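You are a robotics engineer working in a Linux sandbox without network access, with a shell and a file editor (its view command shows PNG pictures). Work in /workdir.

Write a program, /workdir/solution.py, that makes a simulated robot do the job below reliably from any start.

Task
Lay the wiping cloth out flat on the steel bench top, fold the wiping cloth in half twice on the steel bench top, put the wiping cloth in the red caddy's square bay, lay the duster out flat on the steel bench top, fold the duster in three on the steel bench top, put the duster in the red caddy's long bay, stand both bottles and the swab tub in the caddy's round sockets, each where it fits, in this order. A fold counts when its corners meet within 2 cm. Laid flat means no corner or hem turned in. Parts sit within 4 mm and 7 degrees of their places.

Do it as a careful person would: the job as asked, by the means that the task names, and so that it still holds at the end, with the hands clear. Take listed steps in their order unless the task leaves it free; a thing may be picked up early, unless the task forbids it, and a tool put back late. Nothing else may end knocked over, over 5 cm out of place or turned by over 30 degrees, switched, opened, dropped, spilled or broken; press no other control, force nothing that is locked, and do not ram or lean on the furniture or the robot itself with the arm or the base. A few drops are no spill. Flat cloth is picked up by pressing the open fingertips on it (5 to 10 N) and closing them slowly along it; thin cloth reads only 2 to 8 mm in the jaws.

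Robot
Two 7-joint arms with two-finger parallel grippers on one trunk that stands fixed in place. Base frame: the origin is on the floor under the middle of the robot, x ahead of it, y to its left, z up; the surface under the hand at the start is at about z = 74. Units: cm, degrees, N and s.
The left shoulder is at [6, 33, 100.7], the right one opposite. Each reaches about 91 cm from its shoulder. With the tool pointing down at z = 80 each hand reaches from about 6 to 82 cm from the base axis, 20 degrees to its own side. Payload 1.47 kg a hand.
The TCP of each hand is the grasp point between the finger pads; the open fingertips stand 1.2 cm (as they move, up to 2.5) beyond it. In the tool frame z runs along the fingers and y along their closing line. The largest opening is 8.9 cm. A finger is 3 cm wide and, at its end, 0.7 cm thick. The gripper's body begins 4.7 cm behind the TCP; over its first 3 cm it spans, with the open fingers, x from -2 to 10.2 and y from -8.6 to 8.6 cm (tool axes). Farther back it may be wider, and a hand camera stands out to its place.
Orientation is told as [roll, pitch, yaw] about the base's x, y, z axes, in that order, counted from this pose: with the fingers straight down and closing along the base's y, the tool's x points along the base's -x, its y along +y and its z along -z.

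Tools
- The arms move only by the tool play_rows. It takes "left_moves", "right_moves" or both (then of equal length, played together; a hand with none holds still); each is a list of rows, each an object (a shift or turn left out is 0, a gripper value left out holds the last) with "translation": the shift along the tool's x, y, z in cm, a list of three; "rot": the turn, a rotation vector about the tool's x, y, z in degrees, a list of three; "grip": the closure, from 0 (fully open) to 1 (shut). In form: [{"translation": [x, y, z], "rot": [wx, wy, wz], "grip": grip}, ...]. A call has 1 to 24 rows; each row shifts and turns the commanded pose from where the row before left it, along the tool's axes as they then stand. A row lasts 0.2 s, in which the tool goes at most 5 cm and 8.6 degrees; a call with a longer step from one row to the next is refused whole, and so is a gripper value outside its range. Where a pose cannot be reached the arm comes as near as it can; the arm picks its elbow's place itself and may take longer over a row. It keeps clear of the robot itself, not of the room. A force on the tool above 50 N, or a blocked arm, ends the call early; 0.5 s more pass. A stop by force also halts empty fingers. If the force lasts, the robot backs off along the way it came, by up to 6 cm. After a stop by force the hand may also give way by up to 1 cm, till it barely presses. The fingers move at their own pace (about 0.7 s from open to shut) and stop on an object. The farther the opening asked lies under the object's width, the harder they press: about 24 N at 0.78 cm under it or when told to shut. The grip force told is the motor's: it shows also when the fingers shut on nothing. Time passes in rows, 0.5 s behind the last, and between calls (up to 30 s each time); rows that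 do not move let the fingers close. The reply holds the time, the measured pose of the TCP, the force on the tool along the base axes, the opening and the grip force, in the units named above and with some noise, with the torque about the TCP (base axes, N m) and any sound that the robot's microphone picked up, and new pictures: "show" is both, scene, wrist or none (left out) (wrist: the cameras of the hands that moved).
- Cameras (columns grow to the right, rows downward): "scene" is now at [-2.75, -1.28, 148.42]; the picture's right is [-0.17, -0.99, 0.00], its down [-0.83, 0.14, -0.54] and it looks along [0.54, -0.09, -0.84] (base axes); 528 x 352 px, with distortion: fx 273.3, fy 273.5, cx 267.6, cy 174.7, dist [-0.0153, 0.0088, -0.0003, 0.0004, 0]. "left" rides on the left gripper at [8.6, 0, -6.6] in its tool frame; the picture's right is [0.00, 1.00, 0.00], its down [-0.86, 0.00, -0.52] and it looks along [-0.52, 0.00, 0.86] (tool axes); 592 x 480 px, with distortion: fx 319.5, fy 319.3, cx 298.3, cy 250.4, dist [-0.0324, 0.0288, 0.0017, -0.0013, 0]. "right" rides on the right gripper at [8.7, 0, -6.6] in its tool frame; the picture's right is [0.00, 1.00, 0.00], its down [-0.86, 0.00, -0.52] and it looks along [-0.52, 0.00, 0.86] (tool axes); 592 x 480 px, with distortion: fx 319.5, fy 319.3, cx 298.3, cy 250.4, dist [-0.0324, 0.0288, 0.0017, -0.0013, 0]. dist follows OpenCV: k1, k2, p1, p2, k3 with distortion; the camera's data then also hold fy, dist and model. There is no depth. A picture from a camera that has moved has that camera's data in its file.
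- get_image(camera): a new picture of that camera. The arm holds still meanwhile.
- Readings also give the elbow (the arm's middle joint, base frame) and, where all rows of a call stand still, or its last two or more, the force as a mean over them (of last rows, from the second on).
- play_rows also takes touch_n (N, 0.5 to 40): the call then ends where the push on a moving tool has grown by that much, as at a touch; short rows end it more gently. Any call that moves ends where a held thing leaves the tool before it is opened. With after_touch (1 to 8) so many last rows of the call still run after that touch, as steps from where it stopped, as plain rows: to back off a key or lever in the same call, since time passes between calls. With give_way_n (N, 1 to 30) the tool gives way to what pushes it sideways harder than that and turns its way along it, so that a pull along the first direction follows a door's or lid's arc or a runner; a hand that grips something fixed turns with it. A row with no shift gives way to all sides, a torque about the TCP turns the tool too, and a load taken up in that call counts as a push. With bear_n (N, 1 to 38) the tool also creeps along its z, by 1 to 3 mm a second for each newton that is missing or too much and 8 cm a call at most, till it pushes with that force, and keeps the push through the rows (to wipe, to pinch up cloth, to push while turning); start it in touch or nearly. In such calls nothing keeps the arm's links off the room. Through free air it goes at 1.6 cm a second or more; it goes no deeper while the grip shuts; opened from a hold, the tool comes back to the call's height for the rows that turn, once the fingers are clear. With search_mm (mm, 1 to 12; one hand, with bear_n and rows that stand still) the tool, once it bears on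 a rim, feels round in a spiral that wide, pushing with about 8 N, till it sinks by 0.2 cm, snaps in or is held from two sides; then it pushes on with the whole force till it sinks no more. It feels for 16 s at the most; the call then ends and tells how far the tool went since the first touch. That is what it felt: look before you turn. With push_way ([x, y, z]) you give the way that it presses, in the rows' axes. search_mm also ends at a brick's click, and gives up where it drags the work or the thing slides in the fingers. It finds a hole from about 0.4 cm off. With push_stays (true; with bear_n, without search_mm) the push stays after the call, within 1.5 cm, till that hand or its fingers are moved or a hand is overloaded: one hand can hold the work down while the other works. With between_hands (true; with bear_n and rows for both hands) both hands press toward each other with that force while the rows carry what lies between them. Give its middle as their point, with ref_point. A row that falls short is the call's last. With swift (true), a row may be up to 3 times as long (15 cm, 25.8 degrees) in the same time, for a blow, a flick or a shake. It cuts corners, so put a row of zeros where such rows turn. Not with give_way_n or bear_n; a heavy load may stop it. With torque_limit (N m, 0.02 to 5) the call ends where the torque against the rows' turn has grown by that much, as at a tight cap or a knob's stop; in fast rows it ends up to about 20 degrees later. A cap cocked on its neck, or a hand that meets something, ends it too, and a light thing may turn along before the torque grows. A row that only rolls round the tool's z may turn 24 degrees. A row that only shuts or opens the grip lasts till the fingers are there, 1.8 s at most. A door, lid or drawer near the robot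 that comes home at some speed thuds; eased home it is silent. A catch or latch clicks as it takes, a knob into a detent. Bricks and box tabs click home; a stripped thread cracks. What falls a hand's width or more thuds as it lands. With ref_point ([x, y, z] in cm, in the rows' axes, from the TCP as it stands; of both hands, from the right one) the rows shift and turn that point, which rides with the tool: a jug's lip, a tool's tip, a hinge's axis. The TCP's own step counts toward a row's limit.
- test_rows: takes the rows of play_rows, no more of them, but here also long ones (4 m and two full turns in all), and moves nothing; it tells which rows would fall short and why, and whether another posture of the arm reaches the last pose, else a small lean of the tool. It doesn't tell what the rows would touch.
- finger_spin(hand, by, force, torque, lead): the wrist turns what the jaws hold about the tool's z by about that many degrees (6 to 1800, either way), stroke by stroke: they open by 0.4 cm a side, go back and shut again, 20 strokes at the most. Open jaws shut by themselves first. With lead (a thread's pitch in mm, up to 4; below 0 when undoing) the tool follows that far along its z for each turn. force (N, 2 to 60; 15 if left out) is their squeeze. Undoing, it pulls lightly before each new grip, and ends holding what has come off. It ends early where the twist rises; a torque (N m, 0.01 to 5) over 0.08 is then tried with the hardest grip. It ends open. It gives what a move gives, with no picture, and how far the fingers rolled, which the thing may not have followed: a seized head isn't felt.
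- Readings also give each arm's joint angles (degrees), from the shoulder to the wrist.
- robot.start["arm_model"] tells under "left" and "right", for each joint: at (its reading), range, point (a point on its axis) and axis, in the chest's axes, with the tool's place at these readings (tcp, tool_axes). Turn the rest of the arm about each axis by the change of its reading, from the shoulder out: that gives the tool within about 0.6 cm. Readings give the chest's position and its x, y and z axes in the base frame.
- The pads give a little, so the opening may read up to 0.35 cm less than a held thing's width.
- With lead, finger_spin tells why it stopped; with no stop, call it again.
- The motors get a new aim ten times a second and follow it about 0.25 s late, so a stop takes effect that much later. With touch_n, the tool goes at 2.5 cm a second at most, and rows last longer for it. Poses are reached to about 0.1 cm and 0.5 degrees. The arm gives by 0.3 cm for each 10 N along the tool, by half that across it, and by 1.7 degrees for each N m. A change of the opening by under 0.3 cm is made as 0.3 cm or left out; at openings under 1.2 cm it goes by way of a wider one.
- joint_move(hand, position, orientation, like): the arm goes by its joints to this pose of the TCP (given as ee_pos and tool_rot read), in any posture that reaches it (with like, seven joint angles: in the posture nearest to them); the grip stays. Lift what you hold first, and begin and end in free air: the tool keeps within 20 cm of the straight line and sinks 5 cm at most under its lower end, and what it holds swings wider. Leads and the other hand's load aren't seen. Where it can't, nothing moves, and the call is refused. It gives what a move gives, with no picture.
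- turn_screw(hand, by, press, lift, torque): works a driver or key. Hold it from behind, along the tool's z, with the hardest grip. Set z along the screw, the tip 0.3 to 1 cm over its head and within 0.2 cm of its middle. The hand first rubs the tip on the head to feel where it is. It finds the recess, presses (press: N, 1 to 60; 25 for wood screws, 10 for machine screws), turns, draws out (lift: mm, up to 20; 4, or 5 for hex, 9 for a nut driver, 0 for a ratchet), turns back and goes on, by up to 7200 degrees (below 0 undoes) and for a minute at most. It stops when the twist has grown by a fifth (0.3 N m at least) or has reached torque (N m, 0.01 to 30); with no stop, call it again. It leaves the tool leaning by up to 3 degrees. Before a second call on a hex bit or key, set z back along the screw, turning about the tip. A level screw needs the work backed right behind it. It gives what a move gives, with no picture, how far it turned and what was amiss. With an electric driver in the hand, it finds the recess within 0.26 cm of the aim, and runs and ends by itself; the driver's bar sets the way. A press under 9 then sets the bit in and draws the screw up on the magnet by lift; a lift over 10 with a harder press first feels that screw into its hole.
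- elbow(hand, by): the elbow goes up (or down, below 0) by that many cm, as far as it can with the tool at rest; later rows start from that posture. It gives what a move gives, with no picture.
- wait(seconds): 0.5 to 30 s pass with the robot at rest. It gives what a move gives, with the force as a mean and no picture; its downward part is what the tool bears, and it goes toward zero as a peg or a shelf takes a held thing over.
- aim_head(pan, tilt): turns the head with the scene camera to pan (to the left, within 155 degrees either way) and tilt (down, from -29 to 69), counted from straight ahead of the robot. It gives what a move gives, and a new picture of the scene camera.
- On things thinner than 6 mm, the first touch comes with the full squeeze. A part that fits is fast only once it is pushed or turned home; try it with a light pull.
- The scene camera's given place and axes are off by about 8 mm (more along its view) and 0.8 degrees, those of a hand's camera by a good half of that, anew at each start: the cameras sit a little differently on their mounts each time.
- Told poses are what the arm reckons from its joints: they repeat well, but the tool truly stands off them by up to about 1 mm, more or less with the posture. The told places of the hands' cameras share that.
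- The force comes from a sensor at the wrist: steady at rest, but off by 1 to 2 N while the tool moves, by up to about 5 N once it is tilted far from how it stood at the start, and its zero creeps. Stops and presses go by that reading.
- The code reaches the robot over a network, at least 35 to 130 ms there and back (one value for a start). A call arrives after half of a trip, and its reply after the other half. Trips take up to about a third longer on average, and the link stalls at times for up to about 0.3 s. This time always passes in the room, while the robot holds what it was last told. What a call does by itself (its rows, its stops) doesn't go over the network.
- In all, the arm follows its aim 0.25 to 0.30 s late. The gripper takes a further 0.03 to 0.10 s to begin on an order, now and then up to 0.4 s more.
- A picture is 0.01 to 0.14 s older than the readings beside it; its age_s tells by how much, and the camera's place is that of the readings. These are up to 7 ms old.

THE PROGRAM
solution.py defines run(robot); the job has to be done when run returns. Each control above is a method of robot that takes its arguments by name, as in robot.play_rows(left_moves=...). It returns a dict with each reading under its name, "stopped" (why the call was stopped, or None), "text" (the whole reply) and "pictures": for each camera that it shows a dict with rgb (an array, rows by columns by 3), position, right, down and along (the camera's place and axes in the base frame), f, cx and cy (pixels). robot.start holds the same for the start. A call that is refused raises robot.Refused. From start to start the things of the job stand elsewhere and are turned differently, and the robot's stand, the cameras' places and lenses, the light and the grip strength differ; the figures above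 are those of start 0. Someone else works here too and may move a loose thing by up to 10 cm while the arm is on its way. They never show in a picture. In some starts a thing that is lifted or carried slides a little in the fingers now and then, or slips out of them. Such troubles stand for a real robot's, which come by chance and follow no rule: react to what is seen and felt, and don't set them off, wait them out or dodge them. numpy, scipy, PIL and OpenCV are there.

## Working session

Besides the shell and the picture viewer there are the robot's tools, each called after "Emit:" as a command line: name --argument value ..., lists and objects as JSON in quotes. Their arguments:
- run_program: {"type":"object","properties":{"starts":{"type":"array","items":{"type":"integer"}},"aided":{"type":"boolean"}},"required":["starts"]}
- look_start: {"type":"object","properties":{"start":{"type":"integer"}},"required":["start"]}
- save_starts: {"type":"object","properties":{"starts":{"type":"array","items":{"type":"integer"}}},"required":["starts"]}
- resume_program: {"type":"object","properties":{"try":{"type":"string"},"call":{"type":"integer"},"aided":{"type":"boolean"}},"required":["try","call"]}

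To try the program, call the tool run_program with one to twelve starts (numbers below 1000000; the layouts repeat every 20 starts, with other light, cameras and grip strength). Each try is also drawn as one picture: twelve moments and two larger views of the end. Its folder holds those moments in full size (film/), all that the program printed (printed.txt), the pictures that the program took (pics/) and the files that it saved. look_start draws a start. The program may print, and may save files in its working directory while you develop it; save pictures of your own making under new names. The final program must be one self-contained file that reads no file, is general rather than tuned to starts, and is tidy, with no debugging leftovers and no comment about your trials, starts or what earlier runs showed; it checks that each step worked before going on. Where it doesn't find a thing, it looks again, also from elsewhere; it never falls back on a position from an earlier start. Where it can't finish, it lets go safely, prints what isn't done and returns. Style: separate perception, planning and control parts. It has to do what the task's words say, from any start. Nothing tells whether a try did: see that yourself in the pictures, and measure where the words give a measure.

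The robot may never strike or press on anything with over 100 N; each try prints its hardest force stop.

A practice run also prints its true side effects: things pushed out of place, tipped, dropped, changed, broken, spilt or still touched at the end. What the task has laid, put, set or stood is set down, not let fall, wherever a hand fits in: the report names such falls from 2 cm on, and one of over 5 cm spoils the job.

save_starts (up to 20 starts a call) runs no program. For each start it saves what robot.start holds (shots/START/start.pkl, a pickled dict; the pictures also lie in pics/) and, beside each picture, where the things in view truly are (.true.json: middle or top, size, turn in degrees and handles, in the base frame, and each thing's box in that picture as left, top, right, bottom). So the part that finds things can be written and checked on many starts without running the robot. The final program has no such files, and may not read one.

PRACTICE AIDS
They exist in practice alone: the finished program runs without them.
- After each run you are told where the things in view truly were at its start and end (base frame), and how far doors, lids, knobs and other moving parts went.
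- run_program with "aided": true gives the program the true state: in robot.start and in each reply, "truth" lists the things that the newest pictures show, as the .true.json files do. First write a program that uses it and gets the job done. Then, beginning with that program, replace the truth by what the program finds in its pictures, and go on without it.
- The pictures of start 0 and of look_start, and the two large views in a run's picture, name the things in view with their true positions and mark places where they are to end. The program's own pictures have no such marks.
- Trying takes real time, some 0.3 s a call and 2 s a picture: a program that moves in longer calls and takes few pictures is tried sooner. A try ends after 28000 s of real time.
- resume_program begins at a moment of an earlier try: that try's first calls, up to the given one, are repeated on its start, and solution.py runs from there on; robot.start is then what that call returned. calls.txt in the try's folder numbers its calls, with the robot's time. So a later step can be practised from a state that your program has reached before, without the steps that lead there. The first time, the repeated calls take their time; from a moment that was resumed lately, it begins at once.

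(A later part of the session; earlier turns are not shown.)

Emit:
run_program --starts '[139,140,141,142,144,145,146,148,150,153,155,157]' --aided true

```text
start 139: the program ran to its end; ended at 1319 s after 590 calls; force stops 0; side effects: none; picture: runs/049_start139/film.png
truly, at the start (base frame, cm): wiping cloth middle [38.4, 20.0, 75.6], its own corners [[35.6, 29.5, 74.2], [35.1, 18.6, 74.1], [43.2, 9.9, 74.1], [52.1, 22.2, 74.1]], 35% lying open; steel bench top top [61.0, -5.0, 74.0], turned -90.0 degrees; red caddy's square bay top [39.4, -32.9, 74.4], turned -90.0 degrees; duster middle [61.3, 25.9, 75.8], its own corners [[64.1, 34.9, 74.5], [62.0, 26.0, 74.1], [63.6, 14.2, 74.6], [62.3, 28.9, 79.3]], 25% lying open; red caddy's long bay top [45.5, -49.0, 74.4], turned -90.0 degrees; degreaser bottle middle [67.7, -55.6, 79.8], turned 13.0 degrees; swab tub middle [60.6, -12.4, 77.8], turned -145.0 degrees; primer bottle middle [65.9, -27.4, 79.0], turned -29.0 degrees; caddy middle [45.5, -39.5, 75.5], turned -90.0 degrees
truly, at the end (base frame, cm): wiping cloth middle [49.0, 3.0, 74.2], its own corners [[40.1, -16.1, 74.2], [30.7, 11.6, 74.1], [57.8, 21.7, 75.3], [66.8, -5.2, 75.4]], 99% lying open; steel bench top top [61.0, -5.0, 74.0], turned -90.0 degrees; red caddy's square bay top [39.4, -32.9, 74.4], turned -90.0 degrees; duster middle [63.0, 42.9, 75.1], its own corners [[64.7, 56.4, 74.4], [63.2, 47.0, 74.1], [63.8, 27.1, 74.7], [64.7, 43.4, 77.6]], 36% lying open; red caddy's long bay top [45.5, -49.0, 74.4], turned -90.0 degrees; swab tub middle [71.7, -35.1, 77.8], turned -168.0 degrees; primer bottle middle [65.9, -27.4, 79.0], turned -29.0 degrees; caddy middle [45.5, -39.5, 75.5], turned -90.0 degrees
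Done after 32 s: find the bench and the caddy.
Done after 71 s: stand the bottles and the tub out of the way.
Done after 91 s: slide the duster out of the way.
Beginning anew after 432 s: the corners of the wiping cloth don't meet.
Beginning anew after 823 s: the corners of the wiping cloth don't meet.
Beginning anew after 1117 s: the corners of the wiping cloth don't meet.
Stopped: watchdog. Not done: flatten, fold and stow the wiping cloth; flatten, fold and stow the duster; stand the bottles and the tub in their sockets.

start 140: the program ran to its end; ended at 1055 s after 506 calls; force stops 0; side effects: none; picture: runs/049_start140/film.png
truly, at the start (base frame, cm): wiping cloth middle [32.4, 20.4, 75.8], its own corners [[28.6, 28.5, 74.2], [30.3, 18.9, 74.1], [39.1, 6.9, 74.1], [39.1, 27.9, 74.1]], 34% lying open; steel bench top top [56.0, -10.0, 74.0], turned -90.0 degrees; red caddy's square bay top [34.4, -38.0, 74.4], turned -90.0 degrees; duster middle [56.7, 19.1, 75.8], its own corners [[55.7, 29.6, 74.5], [56.5, 20.4, 74.1], [58.2, 7.1, 74.1], [54.9, 22.5, 77.9]], 24% lying open; red caddy's long bay top [40.5, -54.1, 74.4], turned -90.0 degrees; degreaser bottle middle [67.1, -54.5, 79.8], turned -174.0 degrees; swab tub middle [69.4, -25.1, 77.8], turned 173.0 degrees; primer bottle middle [79.9, -36.3, 79.0], turned -106.0 degrees; caddy middle [40.5, -44.5, 75.5], turned -90.0 degrees
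truly, at the end (base frame, cm): wiping cloth middle [35.8, -37.3, 74.8], its own corners [[41.4, -29.5, 74.5], [42.9, -30.5, 74.5], [42.8, -30.1, 75.1], [42.3, -30.0, 75.2]], 26% lying open; steel bench top top [56.0, -10.0, 74.0], turned -90.0 degrees; red caddy's square bay top [34.4, -38.0, 74.4], turned -90.0 degrees; duster middle [40.8, -53.2, 74.9], its own corners [[53.1, -48.7, 75.9], [28.1, -53.0, 77.3], [28.1, -57.5, 74.7], [53.6, -54.9, 76.1]], 36% lying open; red caddy's long bay top [40.5, -54.1, 74.4], turned -90.0 degrees; degreaser bottle middle [50.1, -32.0, 80.2], turned -64.0 degrees; swab tub middle [50.1, -38.7, 78.2], turned 76.0 degrees; primer bottle middle [50.1, -44.8, 79.4], turned 167.0 degrees; caddy middle [40.5, -44.5, 75.5], turned -90.0 degrees
Done after 37 s: find the bench and the caddy.
Done after 37 s: stand the bottles and the tub out of the way.
Done after 73 s: slide the duster out of the way.
Done after 342 s: flatten, fold and stow the wiping cloth.
Done after 962 s: flatten, fold and stow the duster.
Done after 1050 s: stand the bottles and the tub in their sockets.

start 141: the program ran to its end; ended at 770 s after 382 calls; force stops 0; side effects: none; picture: runs/049_start141/film.png
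truly, at the start (base frame, cm): wiping cloth middle [31.9, 41.5, 75.7], its own corners [[30.3, 50.3, 74.1], [28.0, 41.1, 74.1], [34.7, 30.1, 74.1], [44.9, 46.2, 74.1]], 35% lying open; steel bench top top [56.0, 10.0, 74.0], turned -90.0 degrees; red caddy's square bay top [34.4, -17.9, 74.4], turned -90.0 degrees; duster middle [57.5, 39.7, 76.0], its own corners [[57.4, 48.3, 74.3], [57.0, 40.3, 74.1], [58.3, 28.7, 74.1], [58.3, 43.8, 77.0]], 21% lying open; red caddy's long bay top [40.5, -34.0, 74.4], turned -90.0 degrees; degreaser bottle middle [64.6, -10.3, 79.8], turned -61.0 degrees; swab tub middle [71.3, -32.7, 77.8], turned 142.0 degrees; primer bottle middle [74.4, -11.6, 79.0], turned 49.0 degrees
truly, at the end (base frame, cm): wiping cloth middle [35.3, -18.0, 74.8], its own corners [[41.4, -10.7, 74.5], [42.6, -11.1, 74.7], [43.0, -11.0, 75.2], [41.5, -11.3, 75.3]], 27% lying open; steel bench top top [56.0, 10.0, 74.0], turned -90.0 degrees; red caddy's square bay top [34.4, -18.0, 74.4], turned -90.0 degrees; duster middle [40.9, -34.7, 74.9], its own corners [[53.6, -39.9, 75.7], [28.2, -37.4, 75.3], [27.9, -30.3, 75.8], [53.6, -33.1, 76.3]], 33% lying open; red caddy's long bay top [40.5, -34.1, 74.4], turned -90.0 degrees; degreaser bottle middle [50.2, -11.9, 80.2], turned 8.0 degrees; swab tub middle [50.1, -18.6, 78.2], turned 52.0 degrees; primer bottle middle [50.1, -24.7, 79.4], turned 114.0 degrees; caddy middle [40.5, -24.5, 75.5], turned -90.0 degrees
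Done after 33 s: find the bench and the caddy.
Done after 33 s: stand the bottles and the tub out of the way.
Done after 56 s: slide the duster out of the way.
Done after 294 s: flatten, fold and stow the wiping cloth.
Done after 681 s: flatten, fold and stow the duster.
Done after 765 s: stand the bottles and the tub in their sockets.

start 142: the program ran to its end; ended at 928 s after 475 calls; force stops 0; side effects: none; picture: runs/049_start142/film.png
truly, at the start (base frame, cm): wiping cloth middle [30.7, 49.4, 75.6], its own corners [[30.5, 57.6, 74.1], [30.5, 49.4, 74.1], [34.3, 38.5, 74.1], [41.5, 54.3, 74.1]], 36% lying open; steel bench top top [56.0, 20.0, 74.0], turned -90.0 degrees; red caddy's square bay top [34.4, -7.9, 74.4], turned -90.0 degrees; duster middle [55.8, 49.6, 75.7], its own corners [[57.7, 58.6, 74.4], [56.5, 50.8, 74.1], [52.8, 38.2, 74.1], [56.4, 52.7, 79.0]], 23% lying open; red caddy's long bay top [40.5, -24.0, 74.4], turned -90.0 degrees; degreaser bottle middle [68.8, -0.8, 79.8], turned -53.0 degrees; swab tub middle [67.7, -21.6, 77.8], turned 80.0 degrees; primer bottle middle [53.3, -38.3, 79.0], turned -143.0 degrees; caddy middle [40.5, -14.5, 75.5], turned -90.0 degrees
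truly, at the end (base frame, cm): wiping cloth middle [35.1, -7.1, 74.8], its own corners [[40.5, 1.3, 75.6], [41.4, -0.8, 74.8], [42.1, 0.2, 74.5], [41.2, -0.2, 74.5]], 28% lying open; steel bench top top [56.0, 20.0, 74.0], turned -90.0 degrees; red caddy's square bay top [34.3, -7.9, 74.4], turned -90.0 degrees; duster middle [41.3, -25.2, 74.9], its own corners [[54.4, -29.4, 75.4], [53.5, -22.1, 77.0], [28.6, -19.5, 75.7], [28.4, -27.5, 76.1]], 35% lying open; red caddy's long bay top [40.5, -24.0, 74.4], turned -90.0 degrees; degreaser bottle middle [50.0, -1.6, 80.2], turned 10.0 degrees; swab tub middle [50.0, -8.5, 78.2], turned -20.0 degrees; primer bottle middle [50.0, -14.5, 79.4], turned 1.0 degrees; caddy middle [40.5, -14.5, 75.5], turned -90.0 degrees
Done after 32 s: find the bench and the caddy.
Done after 32 s: stand the bottles and the tub out of the way.
Done after 52 s: slide the duster out of the way.
Done after 400 s: flatten, fold and stow the wiping cloth.
Done after 710 s: flatten, fold and stow the duster.
Done after 923 s: stand the bottles and the tub in their sockets.

start 144: the program ran to its end; ended at 839 s after 426 calls; force stops 0; side effects: none; picture: runs/049_start144/film.png
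truly, at the start (base frame, cm): wiping cloth middle [32.8, 21.4, 75.6], its own corners [[32.2, 30.1, 74.1], [29.7, 20.4, 74.1], [36.2, 10.8, 74.1], [44.6, 25.3, 74.1]], 34% lying open; steel bench top top [56.0, -5.0, 74.0], turned -90.0 degrees; red caddy's square bay top [34.4, -33.0, 74.4], turned -90.0 degrees; duster middle [58.5, 25.3, 76.0], its own corners [[56.0, 34.2, 74.4], [58.0, 25.7, 74.1], [63.1, 16.2, 74.1], [58.7, 27.8, 77.8]], 21% lying open; red caddy's long bay top [40.5, -49.1, 74.4], turned -90.0 degrees; degreaser bottle middle [65.6, -42.7, 79.8], turned 15.0 degrees; swab tub middle [69.0, -20.7, 77.8], turned 69.0 degrees; primer bottle middle [77.8, -24.5, 79.0], turned 47.0 degrees; caddy middle [40.5, -39.5, 75.5], turned -90.0 degrees
truly, at the end (base frame, cm): wiping cloth middle [35.2, -32.2, 74.8], its own corners [[40.8, -24.2, 74.5], [41.7, -24.7, 74.7], [42.1, -24.7, 75.7], [41.7, -25.9, 75.1]], 26% lying open; steel bench top top [56.0, -5.0, 74.0], turned -90.0 degrees; red caddy's square bay top [34.4, -33.0, 74.4], turned -90.0 degrees; duster middle [41.7, -47.8, 74.9], its own corners [[54.4, -42.9, 74.9], [52.4, -48.0, 74.9], [32.9, -52.0, 74.7], [28.6, -44.7, 75.5]], 32% lying open; red caddy's long bay top [40.5, -49.1, 74.4], turned -90.0 degrees; degreaser bottle middle [50.1, -26.8, 80.2], turned 114.0 degrees; swab tub middle [50.1, -33.6, 78.2], turned -32.0 degrees; primer bottle middle [50.1, -39.7, 79.4], turned -50.0 degrees; caddy middle [40.5, -39.5, 75.5], turned -90.0 degrees
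Done after 31 s: find the bench and the caddy.
Done after 37 s: stand the bottles and the tub out of the way.
Done after 56 s: slide the duster out of the way.
Done after 306 s: flatten, fold and stow the wiping cloth.
Done after 752 s: flatten, fold and stow the duster.
Done after 834 s: stand the bottles and the tub in their sockets.

start 145: the program ran to its end; ended at 983 s after 493 calls; force stops 0; side effects: none; picture: runs/049_start145/film.png
truly, at the start (base frame, cm): wiping cloth middle [32.2, 36.7, 75.9], its own corners [[28.9, 45.6, 74.1], [26.5, 35.2, 74.1], [37.4, 26.6, 74.1], [45.3, 42.9, 74.1]], 34% lying open; steel bench top top [56.0, 10.0, 74.0], turned -90.0 degrees; red caddy's square bay top [34.4, -18.0, 74.4], turned -90.0 degrees; duster middle [58.1, 33.0, 76.0], its own corners [[59.1, 42.1, 74.4], [57.7, 34.2, 74.2], [53.5, 22.6, 74.1], [59.9, 36.1, 78.1]], 20% lying open; red caddy's long bay top [40.5, -34.1, 74.4], turned -90.0 degrees; degreaser bottle middle [63.7, 1.5, 79.8], turned -33.0 degrees; swab tub middle [64.1, -38.6, 77.8], turned 16.0 degrees; primer bottle middle [73.3, -14.2, 79.0], turned 170.0 degrees
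truly, at the end (base frame, cm): wiping cloth middle [35.3, -17.1, 74.8], its own corners [[41.2, -9.5, 74.5], [42.3, -10.2, 74.5], [42.4, -9.9, 75.3], [41.7, -9.7, 75.2]], 26% lying open; steel bench top top [56.0, 10.0, 74.0], turned -90.0 degrees; red caddy's square bay top [34.4, -18.0, 74.4], turned -90.0 degrees; duster middle [40.7, -34.0, 74.9], its own corners [[52.9, -29.8, 74.8], [54.1, -31.0, 75.2], [28.0, -31.9, 75.3], [27.5, -30.0, 74.5]], 35% lying open; red caddy's long bay top [40.5, -34.1, 74.4], turned -90.0 degrees; degreaser bottle middle [50.1, -11.8, 80.2], turned 44.0 degrees; swab tub middle [50.1, -18.6, 78.2], turned -68.0 degrees; primer bottle middle [50.1, -24.7, 79.4], turned 89.0 degrees; caddy middle [40.5, -24.5, 75.5], turned -90.0 degrees
Done after 34 s: find the bench and the caddy.
Done after 58 s: stand the bottles and the tub out of the way.
Done after 82 s: slide the duster out of the way.
Done after 446 s: flatten, fold and stow the wiping cloth.
Done after 848 s: flatten, fold and stow the duster.
Done after 978 s: stand the bottles and the tub in their sockets.

start 146: the program ran to its end; ended at 999 s after 484 calls; force stops 0; side effects: none; picture: runs/049_start146/film.png
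truly, at the start (base frame, cm): wiping cloth middle [38.0, 18.5, 75.7], its own corners [[35.0, 26.6, 74.1], [35.2, 17.2, 74.1], [42.5, 8.4, 74.1], [50.5, 24.4, 74.1]], 34% lying open; steel bench top top [61.0, -5.0, 74.0], turned -90.0 degrees; red caddy's square bay top [39.4, -33.0, 74.4], turned -90.0 degrees; duster middle [61.1, 17.4, 75.9], its own corners [[65.5, 25.9, 74.5], [61.7, 17.6, 74.1], [58.6, 7.8, 74.1], [61.7, 20.0, 79.5]], 21% lying open; red caddy's long bay top [45.5, -49.1, 74.4], turned -90.0 degrees; degreaser bottle middle [72.3, -29.5, 79.8], turned 176.0 degrees; swab tub middle [69.2, -13.2, 77.8], turned 158.0 degrees; primer bottle middle [72.5, -40.7, 79.0], turned 174.0 degrees; caddy middle [45.5, -39.5, 75.5], turned -90.0 degrees
truly, at the end (base frame, cm): wiping cloth middle [39.0, -32.4, 75.0], its own corners [[42.8, -24.2, 74.5], [46.1, -25.4, 74.5], [45.9, -24.6, 76.0], [45.1, -25.9, 75.0]], 26% lying open; steel bench top top [61.0, -5.0, 74.0], turned -90.0 degrees; red caddy's square bay top [39.4, -33.0, 74.4], turned -90.0 degrees; duster middle [45.9, -49.0, 75.0], its own corners [[58.5, -43.6, 75.3], [59.2, -52.4, 75.1], [33.1, -51.4, 75.6], [32.9, -44.9, 74.5]], 36% lying open; red caddy's long bay top [45.5, -49.1, 74.4], turned -90.0 degrees; degreaser bottle middle [55.2, -26.9, 80.2], turned -97.0 degrees; swab tub middle [55.1, -33.7, 78.2], turned 16.0 degrees; primer bottle middle [55.1, -39.8, 79.4], turned 135.0 degrees; caddy middle [45.5, -39.6, 75.5], turned -90.0 degrees
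Done after 37 s: find the bench and the caddy.
Done after 62 s: stand the bottles and the tub out of the way.
Done after 86 s: slide the duster out of the way.
Done after 356 s: flatten, fold and stow the wiping cloth.
Done after 909 s: flatten, fold and stow the duster.
Done after 994 s: stand the bottles and the tub in their sockets.

start 148: the program ran to its end; ended at 1285 s after 608 calls; force stops 0; side effects: none; picture: runs/049_start148/film.png
truly, at the start (base frame, cm): wiping cloth middle [31.7, 26.9, 75.9], its own corners [[30.5, 35.7, 74.1], [30.3, 26.2, 74.1], [34.8, 16.7, 74.1], [42.2, 31.1, 74.1]], 31% lying open; steel bench top top [56.0, 0.0, 74.0], turned -90.0 degrees; red caddy's square bay top [34.4, -28.0, 74.4], turned -90.0 degrees; duster middle [54.0, 24.2, 75.9], its own corners [[55.7, 33.5, 74.4], [53.5, 24.9, 74.2], [55.0, 13.9, 74.1], [54.6, 27.2, 78.1]], 22% lying open; red caddy's long bay top [40.5, -44.1, 74.4], turned -90.0 degrees; degreaser bottle middle [66.0, -45.6, 79.8], turned 165.0 degrees; swab tub middle [72.6, -22.2, 77.8], turned -99.0 degrees; primer bottle middle [81.6, -29.8, 79.0], turned -12.0 degrees; caddy middle [40.5, -34.5, 75.5], turned -90.0 degrees
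truly, at the end (base frame, cm): wiping cloth middle [35.5, -27.3, 74.9], its own corners [[42.4, -20.0, 75.5], [42.3, -21.0, 74.5], [37.3, -23.2, 75.2], [41.8, -20.9, 76.8]], 25% lying open; steel bench top top [56.0, 0.0, 74.0], turned -90.0 degrees; red caddy's square bay top [34.4, -28.0, 74.4], turned -90.0 degrees; duster middle [59.4, -34.3, 75.9], its own corners [[61.9, -29.5, 74.1], [57.1, -30.6, 78.8], [54.9, -37.1, 79.2], [57.9, -33.5, 74.2]], 17% lying open; red caddy's long bay top [40.5, -44.1, 74.4], turned -90.0 degrees; degreaser bottle middle [66.0, -45.6, 79.8], turned 165.0 degrees; swab tub middle [72.6, -22.2, 77.8], turned -99.0 degrees; primer bottle middle [81.6, -29.8, 79.0], turned -12.0 degrees; caddy middle [40.5, -34.5, 75.5], turned -90.0 degrees
Done after 33 s: find the bench and the caddy.
Done after 47 s: stand the bottles and the tub out of the way.
Done after 69 s: slide the duster out of the way.
Beginning anew after 370 s: the corners of the wiping cloth don't meet.
Done after 828 s: flatten, fold and stow the wiping cloth.
Stopped: watchdog. Not done: flatten, fold and stow the duster; stand the bottles and the tub in their sockets.

start 150: the program ran to its end; ended at 844 s after 403 calls; force stops 0; side effects: none; picture: runs/049_start150/film.png
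truly, at the start (base frame, cm): wiping cloth middle [38.2, 34.0, 75.7], its own corners [[35.6, 41.6, 74.1], [36.0, 32.5, 74.1], [43.3, 24.0, 74.1], [48.6, 41.2, 74.1]], 31% lying open; steel bench top top [61.0, 5.0, 74.0], turned -90.0 degrees; red caddy's square bay top [39.4, -23.0, 74.4], turned -90.0 degrees; duster middle [64.8, 31.3, 75.8], its own corners [[62.9, 40.7, 74.5], [63.4, 32.0, 74.1], [67.8, 22.0, 74.1], [65.6, 35.3, 77.6]], 20% lying open; red caddy's long bay top [45.5, -39.1, 74.4], turned -90.0 degrees; degreaser bottle middle [56.2, 0.4, 79.8], turned 112.0 degrees; swab tub middle [71.8, -33.4, 77.8], turned 39.0 degrees; primer bottle middle [80.7, -31.4, 79.0], turned 163.0 degrees; caddy middle [45.5, -29.5, 75.5], turned -90.0 degrees
truly, at the end (base frame, cm): wiping cloth middle [39.7, -22.1, 74.8], its own corners [[45.9, -14.9, 74.5], [46.5, -15.0, 74.6], [46.3, -14.6, 75.3], [44.6, -14.1, 74.7]], 27% lying open; steel bench top top [61.0, 5.0, 74.0], turned -90.0 degrees; red caddy's square bay top [39.4, -23.0, 74.4], turned -90.0 degrees; duster middle [45.8, -39.8, 74.9], its own corners [[58.0, -32.8, 75.0], [32.3, -35.2, 74.5], [33.1, -43.8, 74.7], [59.1, -42.2, 74.7]], 39% lying open; red caddy's long bay top [45.5, -39.1, 74.4], turned -90.0 degrees; degreaser bottle middle [55.1, -16.8, 80.2], turned 169.0 degrees; swab tub middle [55.0, -23.5, 78.2], turned -50.0 degrees; primer bottle middle [55.1, -29.5, 79.4], turned -108.0 degrees; caddy middle [45.5, -29.5, 75.5], turned -90.0 degrees
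Done after 34 s: find the bench and the caddy.
Done after 58 s: stand the bottles and the tub out of the way.
Done after 80 s: slide the duster out of the way.
Done after 346 s: flatten, fold and stow the wiping cloth.
Done after 750 s: flatten, fold and stow the duster.
Done after 838 s: stand the bottles and the tub in their sockets.

start 153: the program ran to its end; ended at 960 s after 477 calls; force stops 0; side effects: none; picture: runs/049_start153/film.png
truly, at the start (base frame, cm): wiping cloth middle [30.4, 34.8, 75.6], its own corners [[29.2, 43.5, 74.1], [25.8, 34.1, 74.1], [35.4, 24.5, 74.1], [43.5, 39.3, 74.1]], 37% lying open; steel bench top top [56.0, 10.0, 74.0], turned -90.0 degrees; red caddy's square bay top [34.4, -18.0, 74.4], turned -90.0 degrees; duster middle [56.4, 44.2, 75.8], its own corners [[61.9, 51.9, 74.5], [56.2, 44.8, 74.1], [51.5, 35.0, 74.1], [59.7, 47.0, 78.4]], 22% lying open; red caddy's long bay top [40.5, -34.1, 74.4], turned -90.0 degrees; degreaser bottle middle [71.7, -32.5, 79.8], turned 153.0 degrees; swab tub middle [71.8, -6.0, 77.8], turned -151.0 degrees; primer bottle middle [68.5, -23.3, 79.0], turned -180.0 degrees
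truly, at the end (base frame, cm): wiping cloth middle [35.1, -16.9, 74.8], its own corners [[41.1, -8.8, 75.7], [42.0, -9.6, 74.8], [41.9, -9.4, 74.7], [40.7, -9.5, 74.5]], 27% lying open; steel bench top top [56.0, 10.0, 74.0], turned -90.0 degrees; red caddy's square bay top [34.4, -18.0, 74.4], turned -90.0 degrees; duster middle [41.2, -34.1, 75.0], its own corners [[54.2, -37.8, 75.5], [53.3, -29.9, 76.5], [28.0, -29.4, 76.3], [27.8, -36.7, 75.3]], 37% lying open; red caddy's long bay top [40.5, -34.1, 74.4], turned -90.0 degrees; degreaser bottle middle [50.2, -11.7, 80.2], turned -102.0 degrees; swab tub middle [50.1, -18.6, 78.2], turned 98.0 degrees; primer bottle middle [50.1, -24.6, 79.4], turned -148.0 degrees; caddy middle [40.5, -24.5, 75.5], turned -90.0 degrees
Done after 33 s: find the bench and the caddy.
Done after 40 s: stand the bottles and the tub out of the way.
Done after 61 s: slide the duster out of the way.
Done after 421 s: flatten, fold and stow the wiping cloth.
Done after 767 s: flatten, fold and stow the duster.
Done after 954 s: stand the bottles and the tub in their sockets.

start 155: the program ran to its end; ended at 1228 s after 566 calls; force stops 0; side effects: none; picture: runs/049_start155/film.png
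truly, at the start (base frame, cm): wiping cloth middle [42.0, 41.4, 75.5], its own corners [[41.5, 50.1, 74.1], [38.3, 40.8, 74.1], [39.2, 26.9, 74.1], [54.4, 43.9, 74.1]], 36% lying open; steel bench top top [66.0, 15.0, 74.0], turned -90.0 degrees; red caddy's square bay top [44.4, -13.0, 74.4], turned -90.0 degrees; duster middle [68.7, 40.3, 75.8], its own corners [[71.9, 49.1, 74.3], [68.8, 40.9, 74.1], [66.5, 29.9, 74.1], [70.5, 43.8, 77.5]], 22% lying open; red caddy's long bay top [50.5, -29.1, 74.4], turned -90.0 degrees; degreaser bottle middle [73.2, -32.6, 79.8], turned -39.0 degrees; swab tub middle [79.9, -0.6, 77.8], turned 35.0 degrees; primer bottle middle [72.6, -17.6, 79.0], turned 81.0 degrees
truly, at the end (base frame, cm): wiping cloth middle [52.6, 22.4, 74.7], its own corners [[54.5, 8.8, 76.2], [47.4, 9.9, 74.1], [59.3, 33.6, 74.2], [46.7, 33.5, 74.1]], 40% lying open; steel bench top top [66.0, 15.0, 74.0], turned -90.0 degrees; red caddy's square bay top [44.4, -13.0, 74.4], turned -90.0 degrees; duster middle [65.5, 65.3, 75.4], its own corners [[69.1, 74.9, 75.6], [65.4, 65.8, 74.1], [63.9, 54.5, 74.1], [67.1, 69.0, 75.5]], 23% lying open; red caddy's long bay top [50.5, -29.1, 74.4], turned -90.0 degrees; swab tub middle [79.9, -0.6, 77.8], turned 35.0 degrees; caddy middle [50.5, -19.5, 75.5], turned -90.0 degrees
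Done after 32 s: find the bench and the caddy.
Done after 51 s: stand the bottles and the tub out of the way.
Done after 73 s: slide the duster out of the way.
Beginning anew after 263 s: the corners of the wiping cloth don't meet.
Beginning anew after 822 s: the corners of the wiping cloth don't meet.
Stopped: watchdog. Not done: flatten, fold and stow the wiping cloth; flatten, fold and stow the duster; stand the bottles and the tub in their sockets.

start 157: the program ran to its end; ended at 984 s after 497 calls; force stops 0; side effects: none; picture: runs/049_start157/film.png
truly, at the start (base frame, cm): wiping cloth middle [37.4, 23.3, 75.7], its own corners [[36.0, 31.8, 74.1], [35.4, 22.6, 74.1], [38.5, 10.8, 74.1], [49.5, 27.4, 74.1]], 36% lying open; steel bench top top [61.0, 0.0, 74.0], turned -90.0 degrees; red caddy's square bay top [39.4, -28.0, 74.4], turned -90.0 degrees; duster middle [68.1, 31.7, 75.7], its own corners [[66.6, 42.3, 74.3], [66.5, 32.8, 74.1], [65.4, 20.0, 74.1], [67.3, 34.6, 78.9]], 24% lying open; red caddy's long bay top [45.5, -44.1, 74.4], turned -90.0 degrees; degreaser bottle middle [66.5, -9.4, 79.8], turned 148.0 degrees; swab tub middle [82.2, -17.6, 77.8], turned 15.0 degrees; primer bottle middle [67.1, -27.2, 79.0], turned 53.0 degrees; caddy middle [45.5, -34.5, 75.5], turned -90.0 degrees
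truly, at the end (base frame, cm): wiping cloth middle [40.2, -27.4, 74.8], its own corners [[46.8, -20.6, 75.6], [47.6, -21.0, 74.7], [47.6, -20.0, 74.8], [46.2, -20.2, 74.5]], 26% lying open; steel bench top top [61.0, 0.0, 74.0], turned -90.0 degrees; red caddy's square bay top [39.4, -28.0, 74.4], turned -90.0 degrees; duster middle [46.6, -45.4, 74.9], its own corners [[60.0, -49.9, 75.7], [33.8, -48.2, 75.0], [33.2, -41.8, 76.9], [58.6, -41.4, 75.5]], 34% lying open; red caddy's long bay top [45.5, -44.1, 74.4], turned -90.0 degrees; degreaser bottle middle [55.1, -21.9, 80.2], turned -143.0 degrees; swab tub middle [55.1, -28.6, 78.2], turned 97.0 degrees; primer bottle middle [55.2, -34.7, 79.4], turned -43.0 degrees; caddy middle [45.5, -34.5, 75.5], turned -90.0 degrees
Done after 33 s: find the bench and the caddy.
Done after 55 s: stand the bottles and the tub out of the way.
Done after 76 s: slide the duster out of the way.
Done after 464 s: flatten, fold and stow the wiping cloth.
Done after 896 s: flatten, fold and stow the duster.
Done after 979 s: stand the bottles and the tub in their sockets.
```

```bash
cd /workdir; ls; grep -n "TIME_ALLOWED\|FOLD_TOLERANCE" src/*.py; for s in 139 155 148; do echo == $s; grep -E "JUDGE" runs/049_start$s/log.txt | cut -c1-260; cat runs/049_start$s/printed.txt | tail -12 | cut -c1-200; done
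```

```text
__pycache__
dev
pics
runs
shots
solution.py
src
start0
src/g_clothplan.py:50:FOLD_TOLERANCE = 1.7
src/h_arms.py:5:TIME_ALLOWED = 3000.0
src/h_arms.py:18:        self.deadline = self.readings["time"] + TIME_ALLOWED
src/j_cloth.py:281:    def see_folded(self, length, width, tolerance=FOLD_TOLERANCE):
== 139
[187] t=377 r=512 JUDGE 1.35 pairs [ 1.2  1.5 29.4 29.5 30.3 28.6] z [1.6 0.9 0.1 1. ]
[211] t=432 r=792 JUDGE 2.17 pairs [0.9 2.5 2.6 1.5 1.6 2.7] z [1.7 1.3 0.1 0.3]
[332] t=705 r=1220 JUDGE 1.50 pairs [ 1.7  2.4 29.  29.3 29.7 28.4] z [1.3 0.1 0.8 0.3]
[373] t=823 r=1500 JUDGE 6.37 pairs [1.5 4.5 4.8 8.  9.3 3.6] z [0.2 0.9 0.6 0.1]
[461] t=1018 r=1778 JUDGE 1.32 pairs [29.2 28.2  3.2  1.6 30.7 26.7] z [0.5 0.2 0.1 0.1]
[500] t=1117 r=1986 JUDGE 10.00 pairs [ 2.5 10.6  2.4  8.7 11.2  2.6] z [0.1 0.1 0.1 1.5]
Done after 32 s: find the bench and the caddy.
Done after 71 s: stand the bottles and the tub out of the way.
Done after 91 s: slide the duster out of the way.
Beginning anew after 432 s: the corners of the wiping cloth don't meet.
Beginning anew after 823 s: the corners of the wiping cloth don't meet.
Beginning anew after 1117 s: the corners of the wiping cloth don't meet.
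Stopped: watchdog. Not done: flatten, fold and stow the wiping cloth; flatten, fold and stow the duster; stand the bottles and the tub in their sockets.
== 155
[106] t=209 r=326 JUDGE 1.66 pairs [ 0.7  2.6 29.4 29.  28.5 29.8] z [0.3 0.2 0.9 0.3]
[129] t=263 r=467 JUDGE 7.67 pairs [1.6 1.3 7.8 5.6 6.9 6.6] z [0.1 0.1 0.7 0.3]
[387] t=822 r=1675 JUDGE 2.34 pairs [ 2.8  3.8 29.2 28.2 30.9 26.5] z [1.4 2.2 1.6 0.6]
Done after 32 s: find the bench and the caddy.
Done after 51 s: stand the bottles and the tub out of the way.
Done after 73 s: slide the duster out of the way.
Beginning anew after 263 s: the corners of the wiping cloth don't meet.
Beginning anew after 822 s: the corners of the wiping cloth don't meet.
Stopped: watchdog. Not done: flatten, fold and stow the wiping cloth; flatten, fold and stow the duster; stand the bottles and the tub in their sockets.
== 148
[112] t=216 r=332 JUDGE 0.46 pairs [ 0.7  0.9 29.2 29.5 29.9 28.8] z [0.3 0.1 0.7 0.7]
[136] t=278 r=601 JUDGE 0.62 pairs [1.2 1.1 0.7 0.7 0.9 1.6] z [0.1 0.1 0.6 0.7]
[151] t=300 r=658 JUDGE 0.90 pairs [1.2 1.3 0.9 0.7 1.  1.8] z [0.1 0.1 0.7 0.8]
[168] t=324 r=724 JUDGE 0.78 pairs [1.2 1.7 1.2 0.7 1.3 1.9] z [0.1 0.1 0.8 0.9]
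[191] t=370 r=870 JUDGE 2.58 pairs [6.1 5.6 1.7 0.8 5.8 5.9] z [0.5 3.1 3.6 0.6]
[348] t=722 r=1408 JUDGE 0.53 pairs [29.5 28.6  1.6  1.1 29.6 28.5] z [0.5 0.7 1.8 1.7]
[372] t=789 r=1624 JUDGE 0.53 pairs [1.4 2.1 1.1 0.7 1.5 2. ] z [1.4 0.1 0.1 2.1]
[393] t=828 r=1732 JUDGE 0.37 pairs [1.4 5.3 1.7 5.5 6.  2.4] z [1.5 0.5 1.2 2.8]
[569] t=1190 r=2250 JUDGE 1.14 len 26.3 26.1 across [ 9.2 10.9] along [1.4 1.2] z [0.6 0.7 1.2 0.3]
[591] t=1234 r=2346 JUDGE 1.53 len 25.4 25.9 across [5.4 6.9] along [1.1 1.5] z [0.4 1.  1.3 0.4]
Done after 33 s: find the bench and the caddy.
Done after 47 s: stand the bottles and the tub out of the way.
Done after 69 s: slide the duster out of the way.
Beginning anew after 370 s: the corners of the wiping cloth don't meet.
Done after 828 s: flatten, fold and stow the wiping cloth.
Stopped: watchdog. Not done: flatten, fold and stow the duster; stand the bottles and the tub in their sockets.
```

```bash
cd /workdir; cat src/l_job.py
```

```text
def attempt(arms, action, times=3):
    """Do a step; after a trouble, empty the hands and go at it again."""
    for left in reversed(range(times)):
        try:
            return action()
        except Trouble as trouble:
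            if not left:
                raise
            print(f"Trying again: {trouble}.")
            arms.empty_hands()


def run(robot):
    arms = Arms(robot)
    place = Workplace(arms)
    containers = ContainerWork(arms, place)
    wiping_cloth, duster = WipingClothWork(arms, place, WIPING_CLOTH), DusterWork(arms, place, DUSTER)
    steps = [("find the bench and the caddy", place.survey),
             ("stand the bottles and the tub out of the way", containers.clear_the_way),
             ("slide the duster out of the way", duster.move_aside),
             ("flatten, fold and stow the wiping cloth", wiping_cloth.put_away),
             ("flatten, fold and stow the duster", duster.put_away),
             ("stand the bottles and the tub in their sockets", containers.seat_all)]
    try:
        while steps:
            attempt(arms, steps[0][1])
            print(f"Done after {arms.readings['time']:.0f} s: {steps.pop(0)[0]}.")
    except (Trouble, OutOfTime) as trouble:
        print(f"Stopped: {trouble}. Not done: {'; '.join(name for name, _ in steps)}.")
    arms.deadline = math.inf
    with contextlib.suppress(Trouble):
        arms.empty_hands()
        if place.centre is not None:
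            arms.travel({hand: place.rest(hand) for hand in HANDS})
```

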